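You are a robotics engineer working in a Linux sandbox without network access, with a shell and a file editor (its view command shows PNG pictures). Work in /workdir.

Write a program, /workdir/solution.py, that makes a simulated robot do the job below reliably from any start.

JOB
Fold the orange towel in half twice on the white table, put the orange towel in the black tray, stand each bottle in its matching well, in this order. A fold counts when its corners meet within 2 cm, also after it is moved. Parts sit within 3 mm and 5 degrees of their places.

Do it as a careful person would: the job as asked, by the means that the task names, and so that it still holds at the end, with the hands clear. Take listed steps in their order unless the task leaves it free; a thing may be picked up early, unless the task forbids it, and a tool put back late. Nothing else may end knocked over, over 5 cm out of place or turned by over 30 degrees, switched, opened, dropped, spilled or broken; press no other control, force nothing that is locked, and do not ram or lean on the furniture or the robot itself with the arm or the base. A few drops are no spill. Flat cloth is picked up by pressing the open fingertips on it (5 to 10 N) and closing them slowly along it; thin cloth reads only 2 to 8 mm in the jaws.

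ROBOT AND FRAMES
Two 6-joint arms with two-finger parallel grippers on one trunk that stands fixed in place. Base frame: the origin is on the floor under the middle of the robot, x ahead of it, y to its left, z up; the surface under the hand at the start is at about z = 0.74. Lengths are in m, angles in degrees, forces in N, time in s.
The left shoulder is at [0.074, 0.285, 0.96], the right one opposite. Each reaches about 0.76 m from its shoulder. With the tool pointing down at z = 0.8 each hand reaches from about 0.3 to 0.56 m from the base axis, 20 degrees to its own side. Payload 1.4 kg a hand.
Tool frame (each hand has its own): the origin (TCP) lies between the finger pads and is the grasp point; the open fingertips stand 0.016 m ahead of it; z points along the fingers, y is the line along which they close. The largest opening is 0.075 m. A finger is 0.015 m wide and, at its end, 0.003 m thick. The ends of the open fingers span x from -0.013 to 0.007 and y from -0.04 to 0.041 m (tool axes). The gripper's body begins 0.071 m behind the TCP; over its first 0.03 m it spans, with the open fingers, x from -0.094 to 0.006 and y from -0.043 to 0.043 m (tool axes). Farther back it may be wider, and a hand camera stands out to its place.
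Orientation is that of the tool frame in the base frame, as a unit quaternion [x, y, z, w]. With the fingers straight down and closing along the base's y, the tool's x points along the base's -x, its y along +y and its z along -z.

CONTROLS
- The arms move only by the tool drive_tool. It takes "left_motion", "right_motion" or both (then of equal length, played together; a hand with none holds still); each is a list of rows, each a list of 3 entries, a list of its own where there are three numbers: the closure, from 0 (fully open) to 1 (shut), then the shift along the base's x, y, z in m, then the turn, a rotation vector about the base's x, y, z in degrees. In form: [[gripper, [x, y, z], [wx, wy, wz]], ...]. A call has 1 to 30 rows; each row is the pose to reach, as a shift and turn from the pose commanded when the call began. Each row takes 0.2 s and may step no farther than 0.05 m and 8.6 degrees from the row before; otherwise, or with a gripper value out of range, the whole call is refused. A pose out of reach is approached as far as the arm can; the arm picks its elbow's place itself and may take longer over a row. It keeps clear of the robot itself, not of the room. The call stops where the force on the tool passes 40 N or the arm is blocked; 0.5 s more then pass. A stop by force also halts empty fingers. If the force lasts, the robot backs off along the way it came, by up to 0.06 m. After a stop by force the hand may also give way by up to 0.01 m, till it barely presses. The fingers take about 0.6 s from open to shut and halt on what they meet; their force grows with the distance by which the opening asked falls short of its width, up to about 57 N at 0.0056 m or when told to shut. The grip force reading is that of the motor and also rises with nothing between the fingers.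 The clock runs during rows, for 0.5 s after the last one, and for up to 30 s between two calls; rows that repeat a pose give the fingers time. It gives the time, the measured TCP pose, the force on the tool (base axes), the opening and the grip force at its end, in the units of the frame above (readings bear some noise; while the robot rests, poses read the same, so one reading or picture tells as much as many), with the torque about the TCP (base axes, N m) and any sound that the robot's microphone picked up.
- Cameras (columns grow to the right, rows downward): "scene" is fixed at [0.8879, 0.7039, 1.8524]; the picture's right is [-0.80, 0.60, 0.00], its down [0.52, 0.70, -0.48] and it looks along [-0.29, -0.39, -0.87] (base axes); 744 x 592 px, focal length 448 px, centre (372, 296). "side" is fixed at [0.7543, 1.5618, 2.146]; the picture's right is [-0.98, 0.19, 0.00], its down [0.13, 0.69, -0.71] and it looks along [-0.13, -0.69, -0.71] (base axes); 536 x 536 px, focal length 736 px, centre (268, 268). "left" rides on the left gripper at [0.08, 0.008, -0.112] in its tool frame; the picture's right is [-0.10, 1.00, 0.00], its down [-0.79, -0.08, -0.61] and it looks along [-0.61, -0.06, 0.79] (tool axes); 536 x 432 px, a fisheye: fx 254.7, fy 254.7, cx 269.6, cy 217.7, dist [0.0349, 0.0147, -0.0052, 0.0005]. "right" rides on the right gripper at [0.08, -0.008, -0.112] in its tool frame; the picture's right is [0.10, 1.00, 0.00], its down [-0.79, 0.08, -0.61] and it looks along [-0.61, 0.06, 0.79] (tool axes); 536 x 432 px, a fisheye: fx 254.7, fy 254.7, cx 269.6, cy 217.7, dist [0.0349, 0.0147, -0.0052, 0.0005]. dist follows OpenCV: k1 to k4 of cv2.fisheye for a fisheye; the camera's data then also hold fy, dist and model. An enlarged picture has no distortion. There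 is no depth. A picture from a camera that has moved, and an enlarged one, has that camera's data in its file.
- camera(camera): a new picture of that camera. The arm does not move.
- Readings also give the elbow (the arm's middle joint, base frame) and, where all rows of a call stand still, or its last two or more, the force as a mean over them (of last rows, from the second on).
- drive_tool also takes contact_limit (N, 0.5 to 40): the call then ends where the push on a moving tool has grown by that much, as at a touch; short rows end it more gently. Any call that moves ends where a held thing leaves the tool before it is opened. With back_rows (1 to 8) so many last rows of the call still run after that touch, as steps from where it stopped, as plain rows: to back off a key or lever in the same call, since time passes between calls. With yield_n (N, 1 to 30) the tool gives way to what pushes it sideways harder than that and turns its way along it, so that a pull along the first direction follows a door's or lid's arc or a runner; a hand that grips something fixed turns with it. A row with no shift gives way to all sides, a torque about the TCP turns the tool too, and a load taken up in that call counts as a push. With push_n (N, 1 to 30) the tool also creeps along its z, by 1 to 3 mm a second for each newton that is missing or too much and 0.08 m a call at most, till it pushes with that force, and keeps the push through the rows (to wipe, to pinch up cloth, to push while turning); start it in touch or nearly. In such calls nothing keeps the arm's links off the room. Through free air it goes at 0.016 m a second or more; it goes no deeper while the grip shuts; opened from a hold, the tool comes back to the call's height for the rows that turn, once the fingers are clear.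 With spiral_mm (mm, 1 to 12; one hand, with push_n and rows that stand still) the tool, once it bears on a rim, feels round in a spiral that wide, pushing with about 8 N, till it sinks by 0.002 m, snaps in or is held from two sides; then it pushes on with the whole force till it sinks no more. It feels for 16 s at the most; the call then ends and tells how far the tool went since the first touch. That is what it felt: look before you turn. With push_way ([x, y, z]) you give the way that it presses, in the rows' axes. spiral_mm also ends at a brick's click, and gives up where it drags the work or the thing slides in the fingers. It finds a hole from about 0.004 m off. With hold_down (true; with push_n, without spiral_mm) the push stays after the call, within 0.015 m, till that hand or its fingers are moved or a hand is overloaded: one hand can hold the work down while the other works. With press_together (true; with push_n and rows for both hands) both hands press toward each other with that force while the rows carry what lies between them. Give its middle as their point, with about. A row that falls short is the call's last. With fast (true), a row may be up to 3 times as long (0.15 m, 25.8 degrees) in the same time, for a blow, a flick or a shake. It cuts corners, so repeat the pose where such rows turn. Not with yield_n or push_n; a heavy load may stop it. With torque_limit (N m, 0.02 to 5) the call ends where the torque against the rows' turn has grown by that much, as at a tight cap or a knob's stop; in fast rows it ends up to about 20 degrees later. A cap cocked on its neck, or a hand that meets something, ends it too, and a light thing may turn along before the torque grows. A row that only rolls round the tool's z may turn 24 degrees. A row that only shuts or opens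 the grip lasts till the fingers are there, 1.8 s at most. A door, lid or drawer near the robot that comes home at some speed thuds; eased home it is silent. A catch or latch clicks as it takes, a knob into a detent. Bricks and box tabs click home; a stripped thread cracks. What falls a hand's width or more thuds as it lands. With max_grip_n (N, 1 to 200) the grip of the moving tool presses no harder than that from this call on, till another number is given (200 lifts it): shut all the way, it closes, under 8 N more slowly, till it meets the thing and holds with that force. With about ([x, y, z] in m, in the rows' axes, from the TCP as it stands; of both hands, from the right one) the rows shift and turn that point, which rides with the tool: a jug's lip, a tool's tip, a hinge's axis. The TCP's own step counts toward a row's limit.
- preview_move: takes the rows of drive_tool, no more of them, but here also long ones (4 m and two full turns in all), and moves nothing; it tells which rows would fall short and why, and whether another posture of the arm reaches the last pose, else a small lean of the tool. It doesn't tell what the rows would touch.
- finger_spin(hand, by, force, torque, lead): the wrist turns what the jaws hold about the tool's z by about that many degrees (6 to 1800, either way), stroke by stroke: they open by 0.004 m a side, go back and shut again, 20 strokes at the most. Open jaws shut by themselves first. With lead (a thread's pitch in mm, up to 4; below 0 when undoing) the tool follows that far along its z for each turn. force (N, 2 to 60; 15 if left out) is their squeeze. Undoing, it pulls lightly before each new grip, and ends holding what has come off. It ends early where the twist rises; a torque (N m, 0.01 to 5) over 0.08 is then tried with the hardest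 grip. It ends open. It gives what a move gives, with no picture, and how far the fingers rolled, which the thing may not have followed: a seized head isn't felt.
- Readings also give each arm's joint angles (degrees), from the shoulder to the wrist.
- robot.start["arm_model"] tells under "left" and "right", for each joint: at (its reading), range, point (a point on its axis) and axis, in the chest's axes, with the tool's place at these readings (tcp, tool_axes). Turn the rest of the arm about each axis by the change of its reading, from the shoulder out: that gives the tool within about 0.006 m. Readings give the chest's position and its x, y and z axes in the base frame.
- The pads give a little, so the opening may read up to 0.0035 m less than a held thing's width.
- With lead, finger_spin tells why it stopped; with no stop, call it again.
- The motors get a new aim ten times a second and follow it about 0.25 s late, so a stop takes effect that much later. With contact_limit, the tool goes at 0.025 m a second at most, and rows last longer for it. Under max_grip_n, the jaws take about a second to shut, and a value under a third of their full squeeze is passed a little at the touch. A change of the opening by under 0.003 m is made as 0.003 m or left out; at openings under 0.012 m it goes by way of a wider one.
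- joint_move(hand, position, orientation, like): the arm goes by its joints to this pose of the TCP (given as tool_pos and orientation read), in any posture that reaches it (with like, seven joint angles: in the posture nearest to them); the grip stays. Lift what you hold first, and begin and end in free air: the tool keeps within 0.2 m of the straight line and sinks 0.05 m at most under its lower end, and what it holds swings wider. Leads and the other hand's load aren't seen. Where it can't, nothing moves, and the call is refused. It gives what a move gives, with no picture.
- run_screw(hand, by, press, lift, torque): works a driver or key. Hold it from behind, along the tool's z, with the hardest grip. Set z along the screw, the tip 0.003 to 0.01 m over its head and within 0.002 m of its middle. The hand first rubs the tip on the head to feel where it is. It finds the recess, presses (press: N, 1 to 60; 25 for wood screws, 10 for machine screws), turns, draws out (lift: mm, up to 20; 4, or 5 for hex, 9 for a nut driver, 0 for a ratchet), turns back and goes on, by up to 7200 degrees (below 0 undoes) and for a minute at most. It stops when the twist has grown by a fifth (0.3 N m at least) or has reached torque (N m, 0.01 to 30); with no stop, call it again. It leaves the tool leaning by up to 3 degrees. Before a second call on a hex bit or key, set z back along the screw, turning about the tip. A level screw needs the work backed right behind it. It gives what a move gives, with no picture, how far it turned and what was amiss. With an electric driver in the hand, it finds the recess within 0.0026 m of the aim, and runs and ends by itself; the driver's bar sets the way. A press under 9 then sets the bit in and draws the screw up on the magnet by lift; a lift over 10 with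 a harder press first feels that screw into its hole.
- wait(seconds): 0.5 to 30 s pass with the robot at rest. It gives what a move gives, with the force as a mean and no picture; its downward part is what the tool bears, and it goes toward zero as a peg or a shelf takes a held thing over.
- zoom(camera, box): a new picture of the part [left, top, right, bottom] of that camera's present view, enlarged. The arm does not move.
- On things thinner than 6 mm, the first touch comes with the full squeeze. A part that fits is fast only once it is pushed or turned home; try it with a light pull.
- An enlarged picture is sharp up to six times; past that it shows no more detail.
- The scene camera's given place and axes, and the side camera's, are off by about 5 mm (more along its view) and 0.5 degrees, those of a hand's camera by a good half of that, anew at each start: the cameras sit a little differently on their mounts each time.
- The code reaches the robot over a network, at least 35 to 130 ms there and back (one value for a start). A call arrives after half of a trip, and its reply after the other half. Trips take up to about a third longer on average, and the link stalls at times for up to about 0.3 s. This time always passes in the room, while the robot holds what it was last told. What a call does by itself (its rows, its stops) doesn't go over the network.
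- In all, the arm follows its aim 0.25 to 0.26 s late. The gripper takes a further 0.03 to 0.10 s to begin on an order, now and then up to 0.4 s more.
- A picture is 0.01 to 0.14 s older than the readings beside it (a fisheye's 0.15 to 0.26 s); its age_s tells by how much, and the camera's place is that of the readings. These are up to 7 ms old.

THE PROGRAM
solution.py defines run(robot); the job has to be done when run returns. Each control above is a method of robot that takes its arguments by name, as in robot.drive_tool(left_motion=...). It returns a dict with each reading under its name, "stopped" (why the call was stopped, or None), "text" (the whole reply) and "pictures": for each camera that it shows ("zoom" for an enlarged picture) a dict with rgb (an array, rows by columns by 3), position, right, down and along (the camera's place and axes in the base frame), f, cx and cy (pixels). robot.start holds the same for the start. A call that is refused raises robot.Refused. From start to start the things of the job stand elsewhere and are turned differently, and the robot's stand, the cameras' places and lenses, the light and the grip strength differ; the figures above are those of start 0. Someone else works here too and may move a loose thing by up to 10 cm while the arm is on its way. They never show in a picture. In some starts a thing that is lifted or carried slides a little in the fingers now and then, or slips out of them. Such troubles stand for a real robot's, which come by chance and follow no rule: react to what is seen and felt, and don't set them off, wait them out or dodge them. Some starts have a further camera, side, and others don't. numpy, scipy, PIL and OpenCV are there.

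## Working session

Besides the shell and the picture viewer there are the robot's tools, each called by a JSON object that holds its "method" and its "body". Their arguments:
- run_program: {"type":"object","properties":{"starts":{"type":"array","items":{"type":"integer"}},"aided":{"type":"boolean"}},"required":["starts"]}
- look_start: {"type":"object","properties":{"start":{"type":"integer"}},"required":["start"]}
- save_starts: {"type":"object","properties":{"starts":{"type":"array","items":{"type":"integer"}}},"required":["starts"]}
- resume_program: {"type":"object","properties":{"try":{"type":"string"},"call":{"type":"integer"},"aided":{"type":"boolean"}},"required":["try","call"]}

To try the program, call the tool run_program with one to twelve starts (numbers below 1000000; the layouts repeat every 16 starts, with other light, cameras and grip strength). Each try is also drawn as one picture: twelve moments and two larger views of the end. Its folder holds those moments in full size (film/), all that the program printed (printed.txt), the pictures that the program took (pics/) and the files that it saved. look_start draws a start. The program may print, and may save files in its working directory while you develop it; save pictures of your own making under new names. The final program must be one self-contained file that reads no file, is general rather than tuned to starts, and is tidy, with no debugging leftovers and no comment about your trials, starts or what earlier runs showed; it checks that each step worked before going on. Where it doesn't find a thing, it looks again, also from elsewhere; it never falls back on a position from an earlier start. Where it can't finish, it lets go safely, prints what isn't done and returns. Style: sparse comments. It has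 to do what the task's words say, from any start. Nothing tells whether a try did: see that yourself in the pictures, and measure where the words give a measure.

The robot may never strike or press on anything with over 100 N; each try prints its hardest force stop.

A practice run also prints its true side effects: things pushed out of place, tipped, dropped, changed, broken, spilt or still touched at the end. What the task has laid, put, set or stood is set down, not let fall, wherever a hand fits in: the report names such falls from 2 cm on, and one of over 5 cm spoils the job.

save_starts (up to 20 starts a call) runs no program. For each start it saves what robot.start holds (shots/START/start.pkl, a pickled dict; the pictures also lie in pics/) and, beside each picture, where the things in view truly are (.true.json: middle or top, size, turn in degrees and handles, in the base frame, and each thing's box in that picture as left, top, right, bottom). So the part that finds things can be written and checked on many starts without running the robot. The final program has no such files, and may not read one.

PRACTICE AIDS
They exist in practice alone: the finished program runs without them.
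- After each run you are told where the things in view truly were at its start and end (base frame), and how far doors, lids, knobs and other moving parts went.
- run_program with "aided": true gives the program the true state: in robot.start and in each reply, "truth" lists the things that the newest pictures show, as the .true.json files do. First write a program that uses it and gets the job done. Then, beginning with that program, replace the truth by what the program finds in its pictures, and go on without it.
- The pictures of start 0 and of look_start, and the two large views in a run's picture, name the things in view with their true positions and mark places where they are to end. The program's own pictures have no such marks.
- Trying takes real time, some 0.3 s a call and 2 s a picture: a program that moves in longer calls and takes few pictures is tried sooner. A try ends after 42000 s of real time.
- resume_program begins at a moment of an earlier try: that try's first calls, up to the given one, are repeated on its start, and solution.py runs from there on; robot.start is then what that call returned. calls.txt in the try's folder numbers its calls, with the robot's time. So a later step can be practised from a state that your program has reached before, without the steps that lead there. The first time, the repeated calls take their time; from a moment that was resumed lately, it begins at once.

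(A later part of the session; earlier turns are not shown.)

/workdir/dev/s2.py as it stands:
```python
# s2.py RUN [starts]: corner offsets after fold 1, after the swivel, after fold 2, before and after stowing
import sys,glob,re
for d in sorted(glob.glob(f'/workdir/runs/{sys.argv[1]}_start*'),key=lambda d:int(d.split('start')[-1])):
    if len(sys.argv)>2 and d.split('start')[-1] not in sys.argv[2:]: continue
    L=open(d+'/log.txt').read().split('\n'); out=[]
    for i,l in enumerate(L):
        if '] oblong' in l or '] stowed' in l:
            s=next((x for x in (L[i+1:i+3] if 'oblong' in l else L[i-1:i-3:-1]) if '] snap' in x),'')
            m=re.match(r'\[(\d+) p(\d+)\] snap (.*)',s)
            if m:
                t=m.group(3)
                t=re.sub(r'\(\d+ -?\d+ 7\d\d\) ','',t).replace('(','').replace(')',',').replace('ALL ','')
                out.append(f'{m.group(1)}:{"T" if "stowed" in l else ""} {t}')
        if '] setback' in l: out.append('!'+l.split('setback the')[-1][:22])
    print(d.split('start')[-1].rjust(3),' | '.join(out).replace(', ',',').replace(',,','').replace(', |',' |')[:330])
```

```bash
cd /workdir && python3 dev/s2.py 124 2>&1 | head -120; wc -l src/*.py
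```

```text
 16 154: 6 7 0,3 -13 11,| 166: 12 2 12,9 -5 0,| 223: 10 10 -3 2,6 0 12,0 -6 21| 235: 11 -5 -10 2,-2 -7 12,-7 1 21| 246: 11 -9 7 2,-7 4 12,1 9 22| 291:T 19 -11 3 4,-12 5 13,6 0 23
 17 150: -2 -8 3,8 -14 12,| 162: 15 7 12,10 -2 2,| 219: 18 11 -2 2,18 1 12,6 -8 26| 231: 18 2 -12 2,6 -17 12,-6 -8 25| 242: 18 -11 -7 2,-13 -13 11,-12 2 25| 253: 18 -2 -12 2,1 -18 11,-9 -6 26| 294:T 49 -67 1,-5 29 1,
 19 318: -4 -6 6,3 -17 17,| 330: 16 4 15,7 -4 6,| 387: 23 8 -5 2,11 0 10,-12 -2 19| 398: 23 -3 -9 4,2 -11 11,-3 11 17| 409: 12 -9 1 4,-11 -4 9,-1 3 22| 420: 13 -9 5 3,-13 1 10,-1 4 22| 465:T 13 -9 1 5,-5 -9 10,2 -6 18
 20 383: -14 -9 5,2 -20 14,| 394: 19 2 13,10 -14 4,| 451: 21 11 -13 2,-2 4 6,-3 2 19| 463: 22 -6 -17 1,3 3 5,1 3 19| 474: 22 -14 -11 1,4 1 5,0 2 19| 485: 20 -17 -2 1,3 -1 5,0 2 19| 496: 21 -14 -10 2,4 1 6,0 2 19| 531:T 29 -19 2 0,4 20 0,5 2 17
 21 ! fingers did not catch | ! fingers did not catch | ! fingers did not catch | 292: 1 -4 11,3 -8 9,| 301: 8 0 8,4 1 11,| ! fold came out crooked | ! towel is out of reach | ! fingers did not catch | ! towel is not where it | ! fingers did not catch | ! fingers did not catch | ! fingers did not catch | 1336: -1 -5 6,9 -11 8,| 1345
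 22 299: 0 -5 9,-2 -15 12,| 311: 14 -2 11,5 0 10,| 370: 7 6 0 5,5 -5 11,0 -4 21| 382: 9 1 -6 5,-4 -6 11,-6 0 21| 393: 9 -5 -4 5,-8 1 11,-5 5 21| 404: 9 -2 -5 5,-7 -4 11,-7 3 21| 439:T 17 -2 -12 4,-9 -15 9,-3 -6 21
 24 245: -3 -2 9,-3 -9 9,| 256: 8 -4 9,2 -3 10,| 323: 15 3 -1 6,9 -7 7,-4 0 16| 334: 15 -2 -3 6,-8 -8 7,-1 5 17| 345: 14 -3 3 6,-8 11 7,4 4 17| 356: 13 -3 2 6,-9 10 7,3 4 17| 391:T 13 0 1 6,-5 5 8,8 2 15| ! red bottle left the f
 25 238: -3 -5 17,1 -14 12,| 249: 14 0 10,5 -2 17,| 306: 8 5 1 6,4 0 12,-3 2 20| 318: 11 3 -4 6,2 -3 12,-1 6 21| 329: 10 1 -5 6,0 -4 12,1 5 20| 340: 9 -2 -5 6,-2 -3 12,1 4 20| 351: 11 1 -6 6,0 -4 12,0 5 20| 386:T 13 2 -10 6,6 -9 11,7 2 20
 28 396: -18 -4 2,-2 -18 15,| 407: 17 -4 15,6 -18 3,| 469: 28 13 -17 1,-10 -1 3,-9 0 13| 480: 28 -20 -9 1,0 10 3,0 8 13| 491: 26 -9 22 1,7 1 4,5 3 13| 531:T 38 11 -22 4,21 -23 6,25 -29 8| ! wells are not where t | !re is no room to move 
 29 227: -12 -12 3,7 -18 15,| 238: 18 6 15,12 -10 2,| 295: 20 13 -6 4,20 1 7,8 -8 17| 307: 21 0 -15 4,9 -19 8,-3 -12 17| 318: 21 -7 -13 4,-1 -21 8,-9 -9 17| 329: 22 -12 -9 4,-11 -19 8,-15 -5 18| 340: 21 -8 -13 4,-3 -21 7,-12 -11 18| 385:T 73 -37 63 0,-38 58 5,-17 50 11
 30 154: 2 -1 6,-2 -12 10,| 165: 11 -3 10,2 1 8,| 227: 10 2 2 6,3 3 12,-7 6 20| 238: 11 2 -2 6,3 -4 12,6 7 19| 249: 10 -3 -1 6,-5 -2 12,5 -4 20| 260: 11 -4 0 6,-6 -1 12,4 -5 20| 305:T 33 -8 12 2,-5 -8 4,9 -16 4
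 31 155: -5 -2 8,1 -14 10,| 166: 14 0 8,3 -5 8,| 233: 12 4 -3 3,-4 2 9,-8 0 16| 245: 13 -5 -3 3,1 3 9,0 9 16| 256: 11 -3 6 3,1 1 9,7 2 16| 291:T 10 -2 0 6,-1 2 12,8 3 17
    95 src/a_geometry.py
   133 src/b_view.py
   236 src/c_things.py
   294 src/d_arm.py
   221 src/e_cloth.py
   486 src/f_towel.py
   406 src/g_bottles.py
    56 src/h_run.py
  1927 total
```

```bash
cd /workdir && cat src/f_*.py
```

```text
SLACK = [a + b for a in (0, 180) for b in range(-45, 46, 15)]
Hold = namedtuple('Hold', 'inset bite bank opening yaw tilt faces hem beyond')
HOLDS_BY_LAYERS = {1: (Hold(0.024, 0.022, 4, 0.068, 0, -20, ONE_LAYER, 0.039, (-0.002, -0.011)),
                       Hold(0.024, 0.022, 4, 0.068, 0, -20, ONE_LAYER, 0.039, (-0.004, -0.009))),
                   2: (Hold(0.02, 0.018, 22, 0.075, 0, 28, ROLLED, 0.0, (0.007, 0.0)),
                       Hold(0.03, 0.027, 12, 0.072, -180, 28, TWO_LAYERS, 0.05, (0.019, 0.004)))}


def carry(rig, paths, step):
    arrived = rig.together(paths, step)
    if any(arm.width < 0.001 for arm in paths):
        raise Setback('the towel left the fingers')
    if not arrived:
        raise Setback('the arms were held up')


class HeldEdge:
    """The near edge of the towel, held by its two corners and folded away from the robot.

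    A loose corner is pinched up into a hem, which uses up some of its length and springs open when it is let go.
    The first fold is laid a little to one side, as its outer layer loses length in the second.
    """

    def __init__(self, rig, tray, right, left, layers):
        self.rig, self.tray, self.layers, self.corners = rig, tray, layers, {rig.right: right, rig.left: left}
        self.sign, self.holds = {rig.right: 1, rig.left: -1}, dict(zip(self.corners, HOLDS_BY_LAYERS[layers]))
        self.across, self.thick = heading(left.tip - right.tip), 0.005 * layers - 0.001
        self.span, self.slack, self.inset, self.tilt, self.grips = SIDE / layers, 0.006, {}, {}, {}
        for arm, hold in self.holds.items():
            offset = hold.bite * way(self.across - 90) + self.sign[arm] * hold.inset * way(self.across)
            self.grips[arm] = offset, grip_rot(arm, self.corners[arm].tip + offset, self.across + hold.yaw, (0, -10, 10),
                                               leaning(self.across - 90, hold.bank), hold.tilt)
        self.reachable = all(rot is not None for _, rot in self.grips.values())

    def take(self):
        """Grips both corners, notes how far in from the sides the fingers have shut, and gives the edge's middle."""
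        left, tips = self.rig.left, []
        left.travel(*left.eased(at(self.corners[left].tip + [0.02, 0.02], TABLE + 0.15), self.grips[left][1]))
        for arm, corner in self.corners.items():
            tip, grip = scoop(arm, corner, *self.grips[arm], self.holds[arm].opening, corner_near, self.holds[arm].faces)
            self.tilt[arm] = math.degrees(math.asin(arm.rot[:2, 2] @ way(self.across + self.holds[arm].yaw)))
            self.inset[arm] = (grip - tip + self.grips[arm][0]) / 2 @ way(self.across) * self.sign[arm] - 0.002
            tips.append(tip)
        if self.layers == 2:
            self.span = (tips[1] - tips[0]) @ way(self.across)
        LOG('insets', list(self.inset.values()), dist(*tips), self.across, list(self.tilt.values()))
        LOG('snap', self.rig, at(sum(tips) / 2, 0.77), 0.04 + self.span / 2)
        return sum(tips) / 2

    def pose(self, arm, lower, short, height, bank, across):
        """The pose that holds a corner so far short of its lower one, and so high."""
        hold, ahead = self.holds[arm], way(across - 90)
        flap = at((SIDE / 2 - short) * ahead, height)
        point = at(lower - SIDE / 2 * ahead + self.sign[arm] * self.inset[arm] * way(across), arm.floor) + flap - hold.hem * unit(flap)
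        return arm.eased(point, leaning(across - 90, bank) @ tool_rot(across + hold.yaw, self.tilt[arm]))

    def move(self, legs, step=0.03):
        carry(self.rig, {arm: [leg[arm] for leg in legs] for arm in self.sign}, step)

    def sweep(self, middle, *legs, across=90):
        """Moves the edge through legs of (short, height, bank), as measured from the middle of the far edge."""
        self.move([{arm: self.pose(arm, middle - sign * (self.span - self.slack) / 2 * way(across), *leg, across)
                    for arm, sign in self.sign.items()} for leg in legs])

    def lower_corners(self, middle):
        """The free corners as each hand sees its own, and the heading of their edge; None if they lie badly."""
        lower = {}
        for arm, sign in self.sign.items():
            guess, out = middle - [0, sign * self.span / 2], way(-45 * sign)
            shape = Shape.find(arm.look(), guess, 0.15, arm.floor + self.thick)
            good = [c.tip for c in (shape.corners + [shape.extreme(out)] if shape else [])
                    if (c.clean > 0.4 or self.layers > 1) and c.out @ out > 0.85 and dist(c.tip, guess) < 0.08]
            LOG('lower', arm.hand, guess, shape and [(c.tip, c.clean) for c in shape.corners if dist(c.tip, guess) < 0.09])
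            if not good:
                return None
            lower[arm] = max(good, key=lambda tip: tip @ out)
        edge = lower[self.rig.left] - lower[self.rig.right]
        LOG('edge', np.linalg.norm(edge), heading(edge))
        return (lower, heading(edge)) if abs(np.linalg.norm(edge) - self.span) < 0.02 * self.layers and abs(heading(edge) - 90) < 10 * self.layers else None

    def land(self, lower, across):
        """Sets the held corners down on the free ones, along a path that brings the fold no farther than its place."""
        sag, ahead = {arm: np.zeros(3) for arm in lower}, way(across - 90)

        def over(short, height):
            slack = np.array([0, max(0, self.span - dist(*lower.values()))]) / 2
            return {arm: self.pose(arm, tip + (self.holds[arm].beyond - self.sign[arm] * slack) @ way([across - 90, across]) + sag[arm][:2],
                                   short, height + 1.5 * self.thick + sag[arm][2], -30, across) for arm, tip in lower.items()}

        for legs in ([(0.085, 0.104)], [(0.064, 0.099), (0.043, 0.069), (0.03, 0.044)]):
            self.move([over(*leg) for leg in legs], 0.015)
            sag = {arm: arm.aim - arm.pos for arm in lower}
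        for arm, sign in self.sign.items():
            view = self.tray.hide_wells(arm.look()) if arm is self.rig.right else arm.look()
            seen = corner_near(view, lower[arm], way(across - 90 - 45 * sign), arm.floor + self.holds[arm].faces, 0.025)
            LOG('lower', arm.hand, None if seen is None else 1000 * (seen - lower[arm]), 1000 * (arm.aim - arm.pos))
            lower[arm] = lower[arm] if seen is None else seen
        self.move([over(0.019, 0.024), over(0.011, 0.012)], 0.01)
        LOG('tips', [(1000 * (arm.tips - at(tip, arm.floor)), round(arm.width, 4), round(math.degrees(math.asin(arm.rot[:2, 2] @ ahead))), round(self.tilt[arm])) for arm, tip in lower.items()])
        LOG('snap', self.rig, at(sum(lower.values()) / 2 - 0.08 * ahead, 0.77), 0.05 + self.span / 2)
        self.unroll({arm: tip + sag[arm][:2] for arm, tip in lower.items() if self.holds[arm].hem}, across, sag)
        for arm in lower:
            if not self.holds[arm].hem:
                arm.open(0.018 + self.thick, 4)
                arm.follow([arm.eased(arm.aim + at(out * ahead, rise), arm.aim_rot, about=np.zeros(3))
                            for out, rise in ((0.019, 0.012), (0.026, 0.06))], 0.02)
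        LOG('snap', self.rig, at(sum(lower.values()) / 2 - 0.08 * ahead, 0.77), 0.05 + self.span / 2)

    def unroll(self, lower, across, sag):
        """Lets go so that the nearer finger flips the hem open."""
        ahead, width = way(across - 90), 0.04

        def pose(arm, short, height):
            hold = self.holds[arm]
            rot, inward = tool_rot(across + hold.yaw, self.tilt[arm]), hold.beyond[1] + self.sign[arm] * self.inset[arm]
            point = at(lower[arm] - short * ahead + inward * way(across), arm.floor + 0.01 * (self.layers - 1) + height + sag[arm][2])
            return arm.eased(point, rot, about=TIPS - np.sign(rot[:2, 1] @ ahead) * np.array([0, width / 2, 0]))

        LOG('side', self.rig)
        for arm in lower:
            arm.grip = np.linspace(1, closure(width), 6)
        self.rig.play({arm: arm.steps([pose(arm, 0.066, 0.018)], count=4) + [pose(arm, 0.066, 0.018)] * 3 for arm in lower}, max_grip_n=200)
        LOG('side', self.rig)
        legs = (0.058, 0.019), (0.043, 0.026), (0.025, 0.031), (0.005, 0.031), (0.0, 0.06)
        self.rig.together({arm: [pose(arm, *leg) for leg in legs] for arm in lower}, 0.01)
        LOG('side', self.rig)

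    def smooth(self, lower, across):
        """Strokes out the kinks that the fingers have left in the corners."""
        top = 2 * self.thick
        legs = [(0.045, top + 0.06), (0.045, top + 0.01), (0.012, top + 0.005), (0.012, top / 2 - 0.012), (0.012, top / 2 - 0.012), (0.012, top + 0.1)]
        for arm in lower:
            arm.grip = 1.0
        self.rig.together({arm: [arm.eased(at(tip + np.array([-short, 0.02 * self.sign[arm]]) @ way([across - 90, across]), arm.floor + height),
                                           tool_rot(across + self.holds[arm].yaw, self.tilt[arm])) for short, height in legs]
                           for arm, tip in lower.items()}, 0.015)
        for arm in lower:
            arm.grip = 0.0
        LOG('side', self.rig)

    def shake_out(self, end):
        """Hangs the towel up and lays it down again, brushing the table so that the far edge trails."""
        self.sweep(end, (0.05, 0.28, 0), (-0.05, 0.385, 0))
        self.rig.wait()
        LOG('snap', self.rig, at(end, 0.93), 0.28)
        LOG('hands', [1000 * arm.tips for arm in self.sign])
        self.sweep(end, (-0.03, 0.352, 0), (0.06, 0.338, 0), (0.095, 0.3, 0), (0.135, 0.25, 0))

    def fold(self, end):
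        """Draws the towel in till the middle of its far edge lies here, and folds the near half onto the far one."""
        self.sweep(self.take() + SIDE * way(self.across - 90), (SIDE - 0.015, 0.06, 15), across=self.across)
        self.sweep(end, (0.15, 0.16, 12), (0.165, 0.24, 5))
        for attempt in range(3 if self.layers == 1 else 1):
            if attempt:
                self.shake_out(end)
            LOG('snap', self.rig, at(end - [0.08, 0], 0.83), 0.1 + self.span / 2)
            self.sweep(end, (0.175, 0.185, 0), (0.125, 0.128, -15) if self.layers == 1 else (0.112, 0.116, -15))
            lower = self.lower_corners(end)
            if lower:
                self.land(*lower)
                return self.smooth(*lower)
        raise Setback('the towel did not lie down straight')


class TowelJob:
    """Spreads the towel beside the tray, folds it twice and lays it in the tray."""

    def __init__(self, rig, tray):
        self.rig, self.tray, self.table = rig, tray, Table(tray)
        self.brink = self.table.low[0] + 0.025
        self.low = np.array([max(self.brink + 0.04, 0.31), tray.middle[1] + TRAY_HALF[1] + 0.05])
        self.least = np.array([max(self.brink + 0.01, 0.26), self.low[1] - 0.035])
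        self.middle, self.folds, self.doubled, self.hoists, self.loose = self.low + SIDE / 2, 0, False, 0, 45

    def survey(self, half=0.2):
        """Looks at the towel from above; again if it was seen only in part or at a slant, or not at all."""
        shape, points = None, self.middle + box_rim(np.array([half, half]), 3)
        for shift in ([0, 0], [0.15, 0], [0, 0.2], [0, -0.25], [0.2, 0.2]):
            view, first = self.rig.left.overlook(at(points, TABLE)), shape is None
            shape = Shape.find(view, points.mean(0), table=self.table) or shape
            if shape is None:
                points = self.low + SIDE / 2 + shift + box_rim(np.array([0.2, 0.2]), 3)
            elif first and shape.area > 0.75 * SIDE ** 2 and any(c.clean < 0.3 and shape.masked(c.tip) for c in shape.quad.values()):
                points = np.concatenate([tip + box_rim(np.array([0.02, 0.02]), 1) for tip in shape.oblong()[0]])
            elif first and (shape.hidden.mean() > 0.15 or shape.hidden[shape.rim[:, 0] < shape.middle[0]].any()
                            or shape.area < 0.065 and dist(view.pos[:2], shape.middle) > 0.16):
                points = (shape.rim + unit(shape.rim - shape.middle) * (0.06 * shape.hidden[:, None] + 0.01))[::15]
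            else:
                break
        if shape is None:
            raise Setback('the towel is not to be seen')
        self.middle = shape.middle
        LOG('shape', shape)
        return shape

    def ready(self, shape):
        """Whether the towel lies flat with its near corners where the hands can take them."""
        right, left, base = shape.quad['NR'], shape.quad['NL'], self.rig.right.kin.base
        return (shape.flat and abs(heading(left.tip - right.tip) - 90) < 22 and right.tip[1] > self.low[1] - 0.042
                and min(right.tip[0], left.tip[0]) > max(self.brink, 0.275)
                and dist(right.tip, base) < 0.572 and HeldEdge(self.rig, self.tray, right, left, 1).reachable)

    def tip_rot(self, corner):
        """How the left hand takes the towel at a point of its rim; None where it can't, as beside the tray or over the table's edge."""
        if corner.tip[0] > max(self.brink - 0.005, 0.22) and self.tray.gap(corner.tip - 0.02 * corner.out) > 0.03:
            return grip_rot(self.rig.left, corner.tip, heading(corner.out), SLACK)

    def unfurling(self, shape, pulled):
        """Corners worth dragging while the towel is rumpled, each with its goal, the best first."""
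        corners = dict(shape.quad, L=shape.extreme(way(90)))
        goals = {'NR': [0, 0.035], 'NL': [0.02, 0.51], 'FL': [0.36, 0.5], 'FR': [SIDE + 0.03, 0.02], 'L': [0.28, 0.52]}
        if not pulled and shape.area < 0.5 * SIDE ** 2:
            wishes = [('L', 0.1)]
        elif corners['NR'].clean < 0.3:
            wishes = [('FL', 0.09), ('NR', 0.05)]
        elif corners['NL'].clean < 0.3:
            wishes = [('NR', 0.14), ('FR', 0.09), ('NL', 0.06)]
        else:
            wishes = [('NR', 0.06), ('FR', 0.09), ('NL', 0.12)]
        spent = pulled[-2:] if set(pulled[-2:]) in ({'NR', 'FL'}, {'NL', 'FR'}) else pulled[-1:]
        for name, least in wishes + [(name, 0.04) for name in ('FL', 'FR', 'NR', 'NL', 'L')]:
            corner, goal = corners[name], self.low + goals[name]
            if name not in spent and dist(goal, corner.tip) > least and unit(goal - corner.tip) @ corner.out > -0.2:
                yield name, corner, goal

    def tautening(self, shape, pulled, choosy):
        """As unfurling, for a towel that is nearly flat; it is drawn only about along a diagonal, as any other pull pleats it."""
        corners, pulls = shape.quad, []
        across = dict(zip(corners, np.roll([c.tip for c in corners.values()], 2, 0)))
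        lacks = {name: SIDE * 2 ** 0.5 - 0.015 - dist(c.tip, across[name]) for name, c in corners.items()}
        for name, corner in corners.items():
            if corner.clean > 0.25 and not (choosy and (name in pulled[-1:] or not shape.flat and lacks[name] < max(lacks.values()) - 0.008)):
                out = unit(corner.tip - across[name])
                place = self.low + [0.005, -0.008] + SIDE / 2 * (1 + 2 ** 0.5 * way(DIAGONALS[name]))
                along = max((place - corner.tip) @ out, 0.03 if shape.flat else 0.035 + max(lacks[name], 0.01) * 0.8 + 0.005 * np.clip(len(pulled) - 5, 0, 8))
< truncated lines 236-237 >
...(out) + 90)
                pulls.append((dist(goal, place) + 0.05 * pulled[-4:].count(name), name, corner, goal))
        return [pull[1:] for pull in sorted(pulls, key=lambda pull: pull[0])]

    def within_reach(self, goal):
        base, goal = self.rig.left.kin.base, np.clip(goal, self.least, self.table.high - 0.03)
        return base + unit(goal - base) * min(dist(goal, base), 0.7)

    def next_pull(self, shape, pulled):
        """The corner to drag next and where to; dragging unfurls whatever trails behind."""
        nearly = shape.area > 0.78 * SIDE ** 2 and sum(c.clean > 0.25 for c in shape.quad.values()) > 1
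        pulls = self.tautening(shape, pulled, True) + self.tautening(shape, pulled, False) if nearly else []
        for name, corner, goal in itertools.chain(pulls, self.unfurling(shape, pulled)):
            if (goal > self.least).all() and self.tip_rot(corner) is not None:
                LOG('pull', (0.0, name, corner, self.within_reach(goal)))
                return name, corner, self.within_reach(goal)
        return 'C', Corner(shape.middle, way(0), 0.0, 180.0), self.low + SIDE / 2

    def drag(self, corner, goal, misses):
        arm, rot = self.rig.left, self.tip_rot(corner)
        inset, *how = (0.015, 0.06, tip_near, 0.007) if corner.clean > 0.6 and not misses else (0.03 + 0.01 * min(misses, 3), 0.07, None, 1)
        pinch(arm, corner, -corner.out * inset, rot, *how)
        yaw = heading(-rot[:, 0])
        spin = np.clip(wrap(heading(goal - self.low - SIDE / 2) - heading(corner.out)), -45, 45)
        spin = wrap(np.clip(wrap(yaw + spin - arm.radial(goal)), -90, 90) + arm.radial(goal) - yaw)
        start, end = arm.tips[:2], goal - way(heading(corner.out) + spin) * inset
        path = [arm.eased(at(start + (end - start) * t, arm.floor + 0.03), turn(UP, spin * t) @ rot) for t in (0.25, 0.5, 0.75, 1)]
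        arm.follow(path + [arm.eased(at(end, arm.floor + 0.012), path[-1][1])], 0.03)
        let_go(arm)

    def untuck(self, shape, name):
        """Lifts an edge beyond a corner that is turned under, so that this falls out, and sets it down with the corner trailing."""
        arm, opposite, ends = self.rig.left, shape.neighbour(name, 2), [shape.neighbour(name, k) for k in (1, 3)]
        missing = sum(ends) - opposite
        gone = shape.nearest(missing) - missing
        for end in sorted(ends, key=lambda end: -unit(end - missing) @ gone):
            back = unit(end - missing)
            hang = float(np.clip(2 * gone @ back + 0.025, 0.08, 0.15))
            edge = Corner(shape.nearest(missing + (hang + 0.02) * back), unit(end - opposite), 0.0, 180.0)
            rot = self.tip_rot(edge)
            if rot is not None:
                break
        LOG('pull', (0.0, 'untuck', edge, missing))
        grip = pinch(arm, edge, -0.018 * edge.out, rot, 0.055, None, 1)[1]
        legs = (-0.2, 0.1, 0.5), (-0.5, 0.3, 1.1), (-0.5, 0.3, 1.1), (-0.3, 0.42, 0.8), (0, 0.53, 0.5), (0.22, 0.6, 0.17)
        arm.follow([arm.eased(at(grip + hang * (far * back - inward * edge.out), arm.floor + hang * height), rot) for far, inward, height in legs], 0.02)
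        LOG('snap', self.rig, at(grip, 0.78), 0.17)
        let_go(arm)
        corner = self.survey().corner(heading(0.6 * edge.out - back))
        LOG('pull', (0.0, 'freed', corner, missing))
        self.drag(corner._replace(clean=1.0), self.within_reach(missing + 0.03 * unit(missing - opposite)), 0)

    def hoist(self, shape):
        """Hangs the towel from a point of its rim, so that its layers fall apart, and lays it down trailing."""
        arm = self.rig.left
        corners = [shape.extreme(way(out)) for out in np.roll((225, 135, 315, 45), -self.hoists)]
        corners = [corner for corner in corners if self.tip_rot(corner) is not None]
        corner = (corners or [Corner(shape.middle, way(0), 0.0, 180.0)])[0]
        self.hoists += 1
        LOG('pull', (0.0, 'hoist', corner, self.low))
        pinch(arm, corner, -0.025 * corner.out, self.tip_rot(corner), 0.07, None, 1)
        rot, legs = arm.aim_rot, [(0.12, 0.2, 0.3), (0.25, 0.27, 0.47), (0.25, 0.27, 0.47)]
        carry(self.rig, {arm: [arm.eased(at(self.low + leg[:2], TABLE + leg[2]), rot) for leg in legs]}, 0.035)
        LOG('snap', self.rig, at(self.low + [0.25, 0.27], 0.98), 0.3)
        legs = [(0.23, 0.26, 0.39), (0.16, 0.2, 0.27), (0.08, 0.12, 0.13), (0.03, 0.06, 0.035), (0.02, 0.05, 0.015)]
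        arm.follow([arm.eased(at(self.low + leg[:2], arm.floor + leg[2]), rot) for leg in legs], 0.03)
        let_go(arm)
        self.middle = self.low + 0.18

    @staticmethod
    def tucked(streak):
        """The corner that has stayed short of its place through these pulls and shapes, though drawn taut twice, or None."""
        short = {name: min((sum(max(shape.lack(name, k), 0) for k in (1, 2, 3)) for _, shape in streak), default=0) for name in DIAGONALS}
        name = max(short, key=short.get)
        taut = sum(wrap(DIAGONALS.get(pull, 0) - DIAGONALS[name], 180) == 0 for pull, _ in streak)
        return name if short[name] > 0.055 and taut > 1 else None

    def spread(self):
        pulled, streak, misses, rumpled = [], [], 0, 0
        for _ in range(50):
            shape = self.survey(0.21 if pulled or self.hoists else 0.15)
            if self.ready(shape):
                return shape.quad['NR'], shape.quad['NL']
            if not misses:
                streak = streak + [(pulled and pulled[-1] or 'C', shape)] if shape.area > 0.75 * SIDE ** 2 and not shape.flat else []
            rumpled = (rumpled + 1) * (shape.area < 0.72 * SIDE ** 2)
            name, corner, goal = self.next_pull(shape, pulled)
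            tucked = self.tucked(streak)
            try:
                if self.doubled or rumpled > 9:
                    self.hoist(shape)
                    self.doubled, pulled, rumpled = False, [], 0
                elif tucked:
                    pulled, streak = pulled + ['C'], []
                    self.untuck(shape, tucked)
                else:
                    self.drag(corner, goal, misses)
                    pulled.append(name)
                misses = 0
            except Setback as setback:
                LOG('setback', setback)
                let_go(self.rig.left)
                pulled, misses = pulled + [name] * (misses > 0), misses + 1
        raise Setback('the towel would not lie flat')

    def fold_across(self):
        right, left = self.spread()
        LOG('stage', 'fold1')
        self.fold(HeldEdge(self.rig, self.tray, right, left, 1), max(self.brink + 0.17, 0.42))

    def fold(self, edge, far):
        end = np.array([far, self.low[1] + edge.span / 2])
        edge.fold(end)
        self.rig.right.park()
        self.middle = end - [SIDE / 4, 0]

    def measure(self):
        """The outline and its rectangle, if the towel lies as it should after the folds so far."""
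        shape = self.survey(SIDE / self.folds / 3 + 0.05)
        box, full = shape.oblong()
        size = sorted([dist(box[0], box[1]), dist(box[0], box[3])])
        self.along = wrap(heading(max(box[1] - box[0], box[3] - box[0], key=np.linalg.norm)) + 45, 180) - 45
        LOG('oblong', size, full, heading(box[1] - box[0]))
        LOG('snap', self.rig, at(shape.middle, 0.75), SIDE / self.folds * 0.65)
        whole = [full > 0.8 and abs(size[0] - SIDE / 2) < 0.035 and abs(size[1] - long) < 0.04 for long in (SIDE, SIDE / 2)]
        if not whole[self.folds - 1]:
            self.folds, self.doubled = whole[0] + 2 * whole[1], not any(whole) and shape.area < 0.65 * SIDE ** 2
            raise Setback('the fold came out crooked')
        return shape, box

    def slide(self, arm, start, goal, spin, yaws=range(-120, 121, 10)):
        """Presses the open fingers on the middle of the folded towel and moves it along, turning it by spin."""
        yaw = min(yaws, key=lambda a: max(abs(a - arm.radial(start)), abs(a + spin - arm.radial(goal(1)))))
        pose = lambda xy, z, share: arm.eased(at(xy, z), tool_rot(yaw + spin * share), 22)
        arm.travel(*pose(start, TABLE + 0.06, 0), MAX_OPEN)
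        sag = (arm.aim - arm.pos)[:2]
        arm.follow([pose(start + sag, z, 0) for z in (TABLE + 0.035, TABLE - 0.006)], 0.008)
        LOG('press', 1000 * (arm.tips - at(start, TABLE)), rig_force(arm))
        shares = np.linspace(0, 1, 5 + int(abs(spin) / 6))[1:]
        arm.follow([pose(start + (goal(t) - start) * min(1, 2 * t) + sag, TABLE - 0.006, t) for t in shares], 0.015)
        arm.shift(UP * 0.06)
        self.middle = goal(1)

    def swivel(self, box):
        """Turns the strip till it points away from the robot."""
        along = self.along
        goal = lambda t: np.array([0.355 + SIDE / 2, self.low[1] + np.abs(way(along * (1 - t))) @ [SIDE / 4, SIDE / 2 + 0.02]])
        self.slide(self.rig.left, box.mean(0), goal, -along - np.clip(along / 4, -9, 9), along + np.array([-270, -90, 90, 270]))

    def fold_along(self):
        for _ in range(4):
            shape, box = self.measure()
            across = heading(box[1] - box[0])
            if dist(box[0], box[1]) < dist(box[0], box[3]) and abs(across - 90) < 15 and box[:2, 0].min() > 0.32:
                edge = HeldEdge(self.rig, self.tray, shape.extreme(way(across + 135)), shape.extreme(way(across + 45)), 2)
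                if edge.reachable:
                    LOG('stage', 'take2')
                    return self.fold(edge, max(self.brink + 0.15, 0.41))
            self.swivel(box)
        raise Setback('the strip could not be turned')

    def line_up(self):
        """Brings the folded towel before the tray's side with its loose corners pointing into the tray, and gives these."""
        base, wanted = self.rig.right.kin.base, heading(self.tray.rot[:, 0]) + 222
        places = [self.tray.place(x, TRAY_HALF[1] + 0.05 + SIDE / 4)[:2] for x in np.arange(0.06, 0.14, 0.01)]
        place = max(places, key=lambda p: -abs(dist(p, base) - 0.72))
        for left in range(5, -1, -1):
            shape, box = self.measure()
            middle = box.mean(0)
            self.loose = heading(max(box - middle, key=lambda v: v @ way(self.loose)))
            spin = wrap(wanted - self.loose + 120) - 120
            if abs(spin) < 8 and dist(middle, place) < 0.02 or not left:
                return shape.extreme(way(self.loose))
            goal = lambda t: place + [0, 0.015 * (abs(spin) * (1 - t) > 25)] + 0.006 * unit(place - middle)
            step = spin / math.ceil(abs(spin) / 120 + 1e-6)
            self.slide(self.rig.left, middle, goal, step + np.clip(step / 4, -9, 9))
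            self.loose += step

    def stow(self):
        """Pinches the four loose corners together, so that they cannot part, and draws the towel over the wells into the tray."""
        arm, corner = self.rig.right, self.line_up()
        self.rig.left.park()
        self.tray = find_tray(arm, self.tray)
        yaw, offset = self.loose - 180, -0.025 * corner.out
        start = scoop(arm, corner, offset, grip_rot(arm, corner.tip + offset, yaw, least=0), MAX_OPEN, tip_near, ROLLED + 0.003)[1]
        pose = lambda x, y, z, tilt=-13: arm.eased(at(self.tray.place(x, y), arm.floor + z), tool_rot(yaw, tilt))
        x, y = (at(start, 0) - self.tray.middle) @ self.tray.rot[:, :2]
        LOG('snap', self.rig, at(start + 0.05, 0.77), 0.15)
        carry(self.rig, {arm: [pose(x, y, 0.05, 0), pose(0.06, 0.13, 0.08, 0), pose(0.05, 0.07, 0.08, 0), pose(0.03, 0, 0.075, 0)]}, 0.02)
        LOG('snap', self.rig, at(arm.tips[:2] + 0.05, 0.78), 0.16)
        self.middle = self.tray.middle[:2]
        carry(self.rig, {arm: [pose(0, -0.06, 0.065, -6), pose(-0.04, -0.1, 0.045), pose(-0.058, -0.118, 0.016)]}, 0.02)
        LOG('snap', self.rig, at(arm.tips[:2] + 0.05, 0.78), 0.16)
        arm.open(0.045, 4, max_grip_n=200)
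        arm.follow([pose(-0.058, -0.118, 0.075)], 0.02)
        LOG('snap', self.rig, self.tray.place(-0.03, -0.09), 0.1)
        arm.grip = 1.0
        arm.follow([pose(-0.035, -0.095, z) for z in (0.075, 0.035)] + [pose(-0.06, -0.12, z) for z in (0.024, 0.003, 0.003, 0.12)], 0.012)

    def settle(self):
        """Checks that the towel lies within the tray's walls, and slides it there if it does not."""
        arm = self.rig.right
        for left in (2, 1, 0):
            self.tray = find_tray(arm, self.tray)
            shape, bay = Shape.find(arm.look(), self.tray.middle, 0.35, TABLE + RIM, self.table), self.tray.place(0, BAY)[:2]
            LOG('snap', self.rig, self.tray.place(0, BAY), 0.16)
            if shape is None or self.tray.gap(shape.middle) > 0.03:
                self.folds, self.middle = 2, self.low + SIDE / 2 if shape is None else shape.middle
                raise Setback('the towel is not in the tray')
            local = (shape.rim - bay) @ self.tray.rot[:2, :2]
            LOG('stowed', 1000 * local.min(0), 1000 * local.max(0), shape.area / SIDE ** 2, shape.oblong()[1])
            if (np.abs(local) < BAY_HALF + 0.008).all():
                return
            start = bay + np.clip(shape.middle - bay, -0.06, 0.06)
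            if left:
                self.slide(arm, start, lambda t: start + bay - shape.middle, 0)
        raise Setback('the towel hangs out of the tray')

    def lay_off(self):
        """Frees both hands after a setback; what they still hold is drawn out along the table, not dropped."""
        rig = self.rig
        for arm in (rig.right, rig.left):
            if arm.grip < 0.9 or arm.width < 0.001:
                let_go(arm)
                arm.park()
        homes = {rig.right: self.low, rig.left: self.low + [0, SIDE / (1 + self.folds)]}
        holding = [arm for arm in homes if arm.grip > 0.9]
        if holding and self.folds < 2:
            legs = [(0.2, 0.3), (0.17, 0.17), (0, 0.06), (0, 0.015)] if max(arm.pos[2] for arm in holding) > TABLE + 0.1 else [(0, 0.015)]
            rig.together({arm: [arm.eased(at(homes[arm] + [x, 0], arm.floor + z), arm.aim_rot) for x, z in legs] for arm in holding})
        for arm in holding:
            arm.follow([(arm.aim + UP * (arm.floor + 0.02 + RIM * (self.tray.gap(arm.tips) < 0.02) - arm.tips[2]), arm.aim_rot)], 0.02)
            let_go(arm)
            arm.park()

    def work(self):
        """Folds and stows the towel, going back a step where one has failed; tells whether it lies in the tray."""
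        for _ in range(6):
            try:
                for self.folds, step in list(enumerate((self.fold_across, self.fold_along, self.stow, self.settle)))[self.folds:]:
                    LOG('stage', step.__name__)
                    step()
                return True
            except Setback as setback:
                LOG('setback', setback)
                self.lay_off()
                if self.folds == 2 and self.tray.gap(self.middle) < 0.03:
                    self.folds = 3
        return False
```

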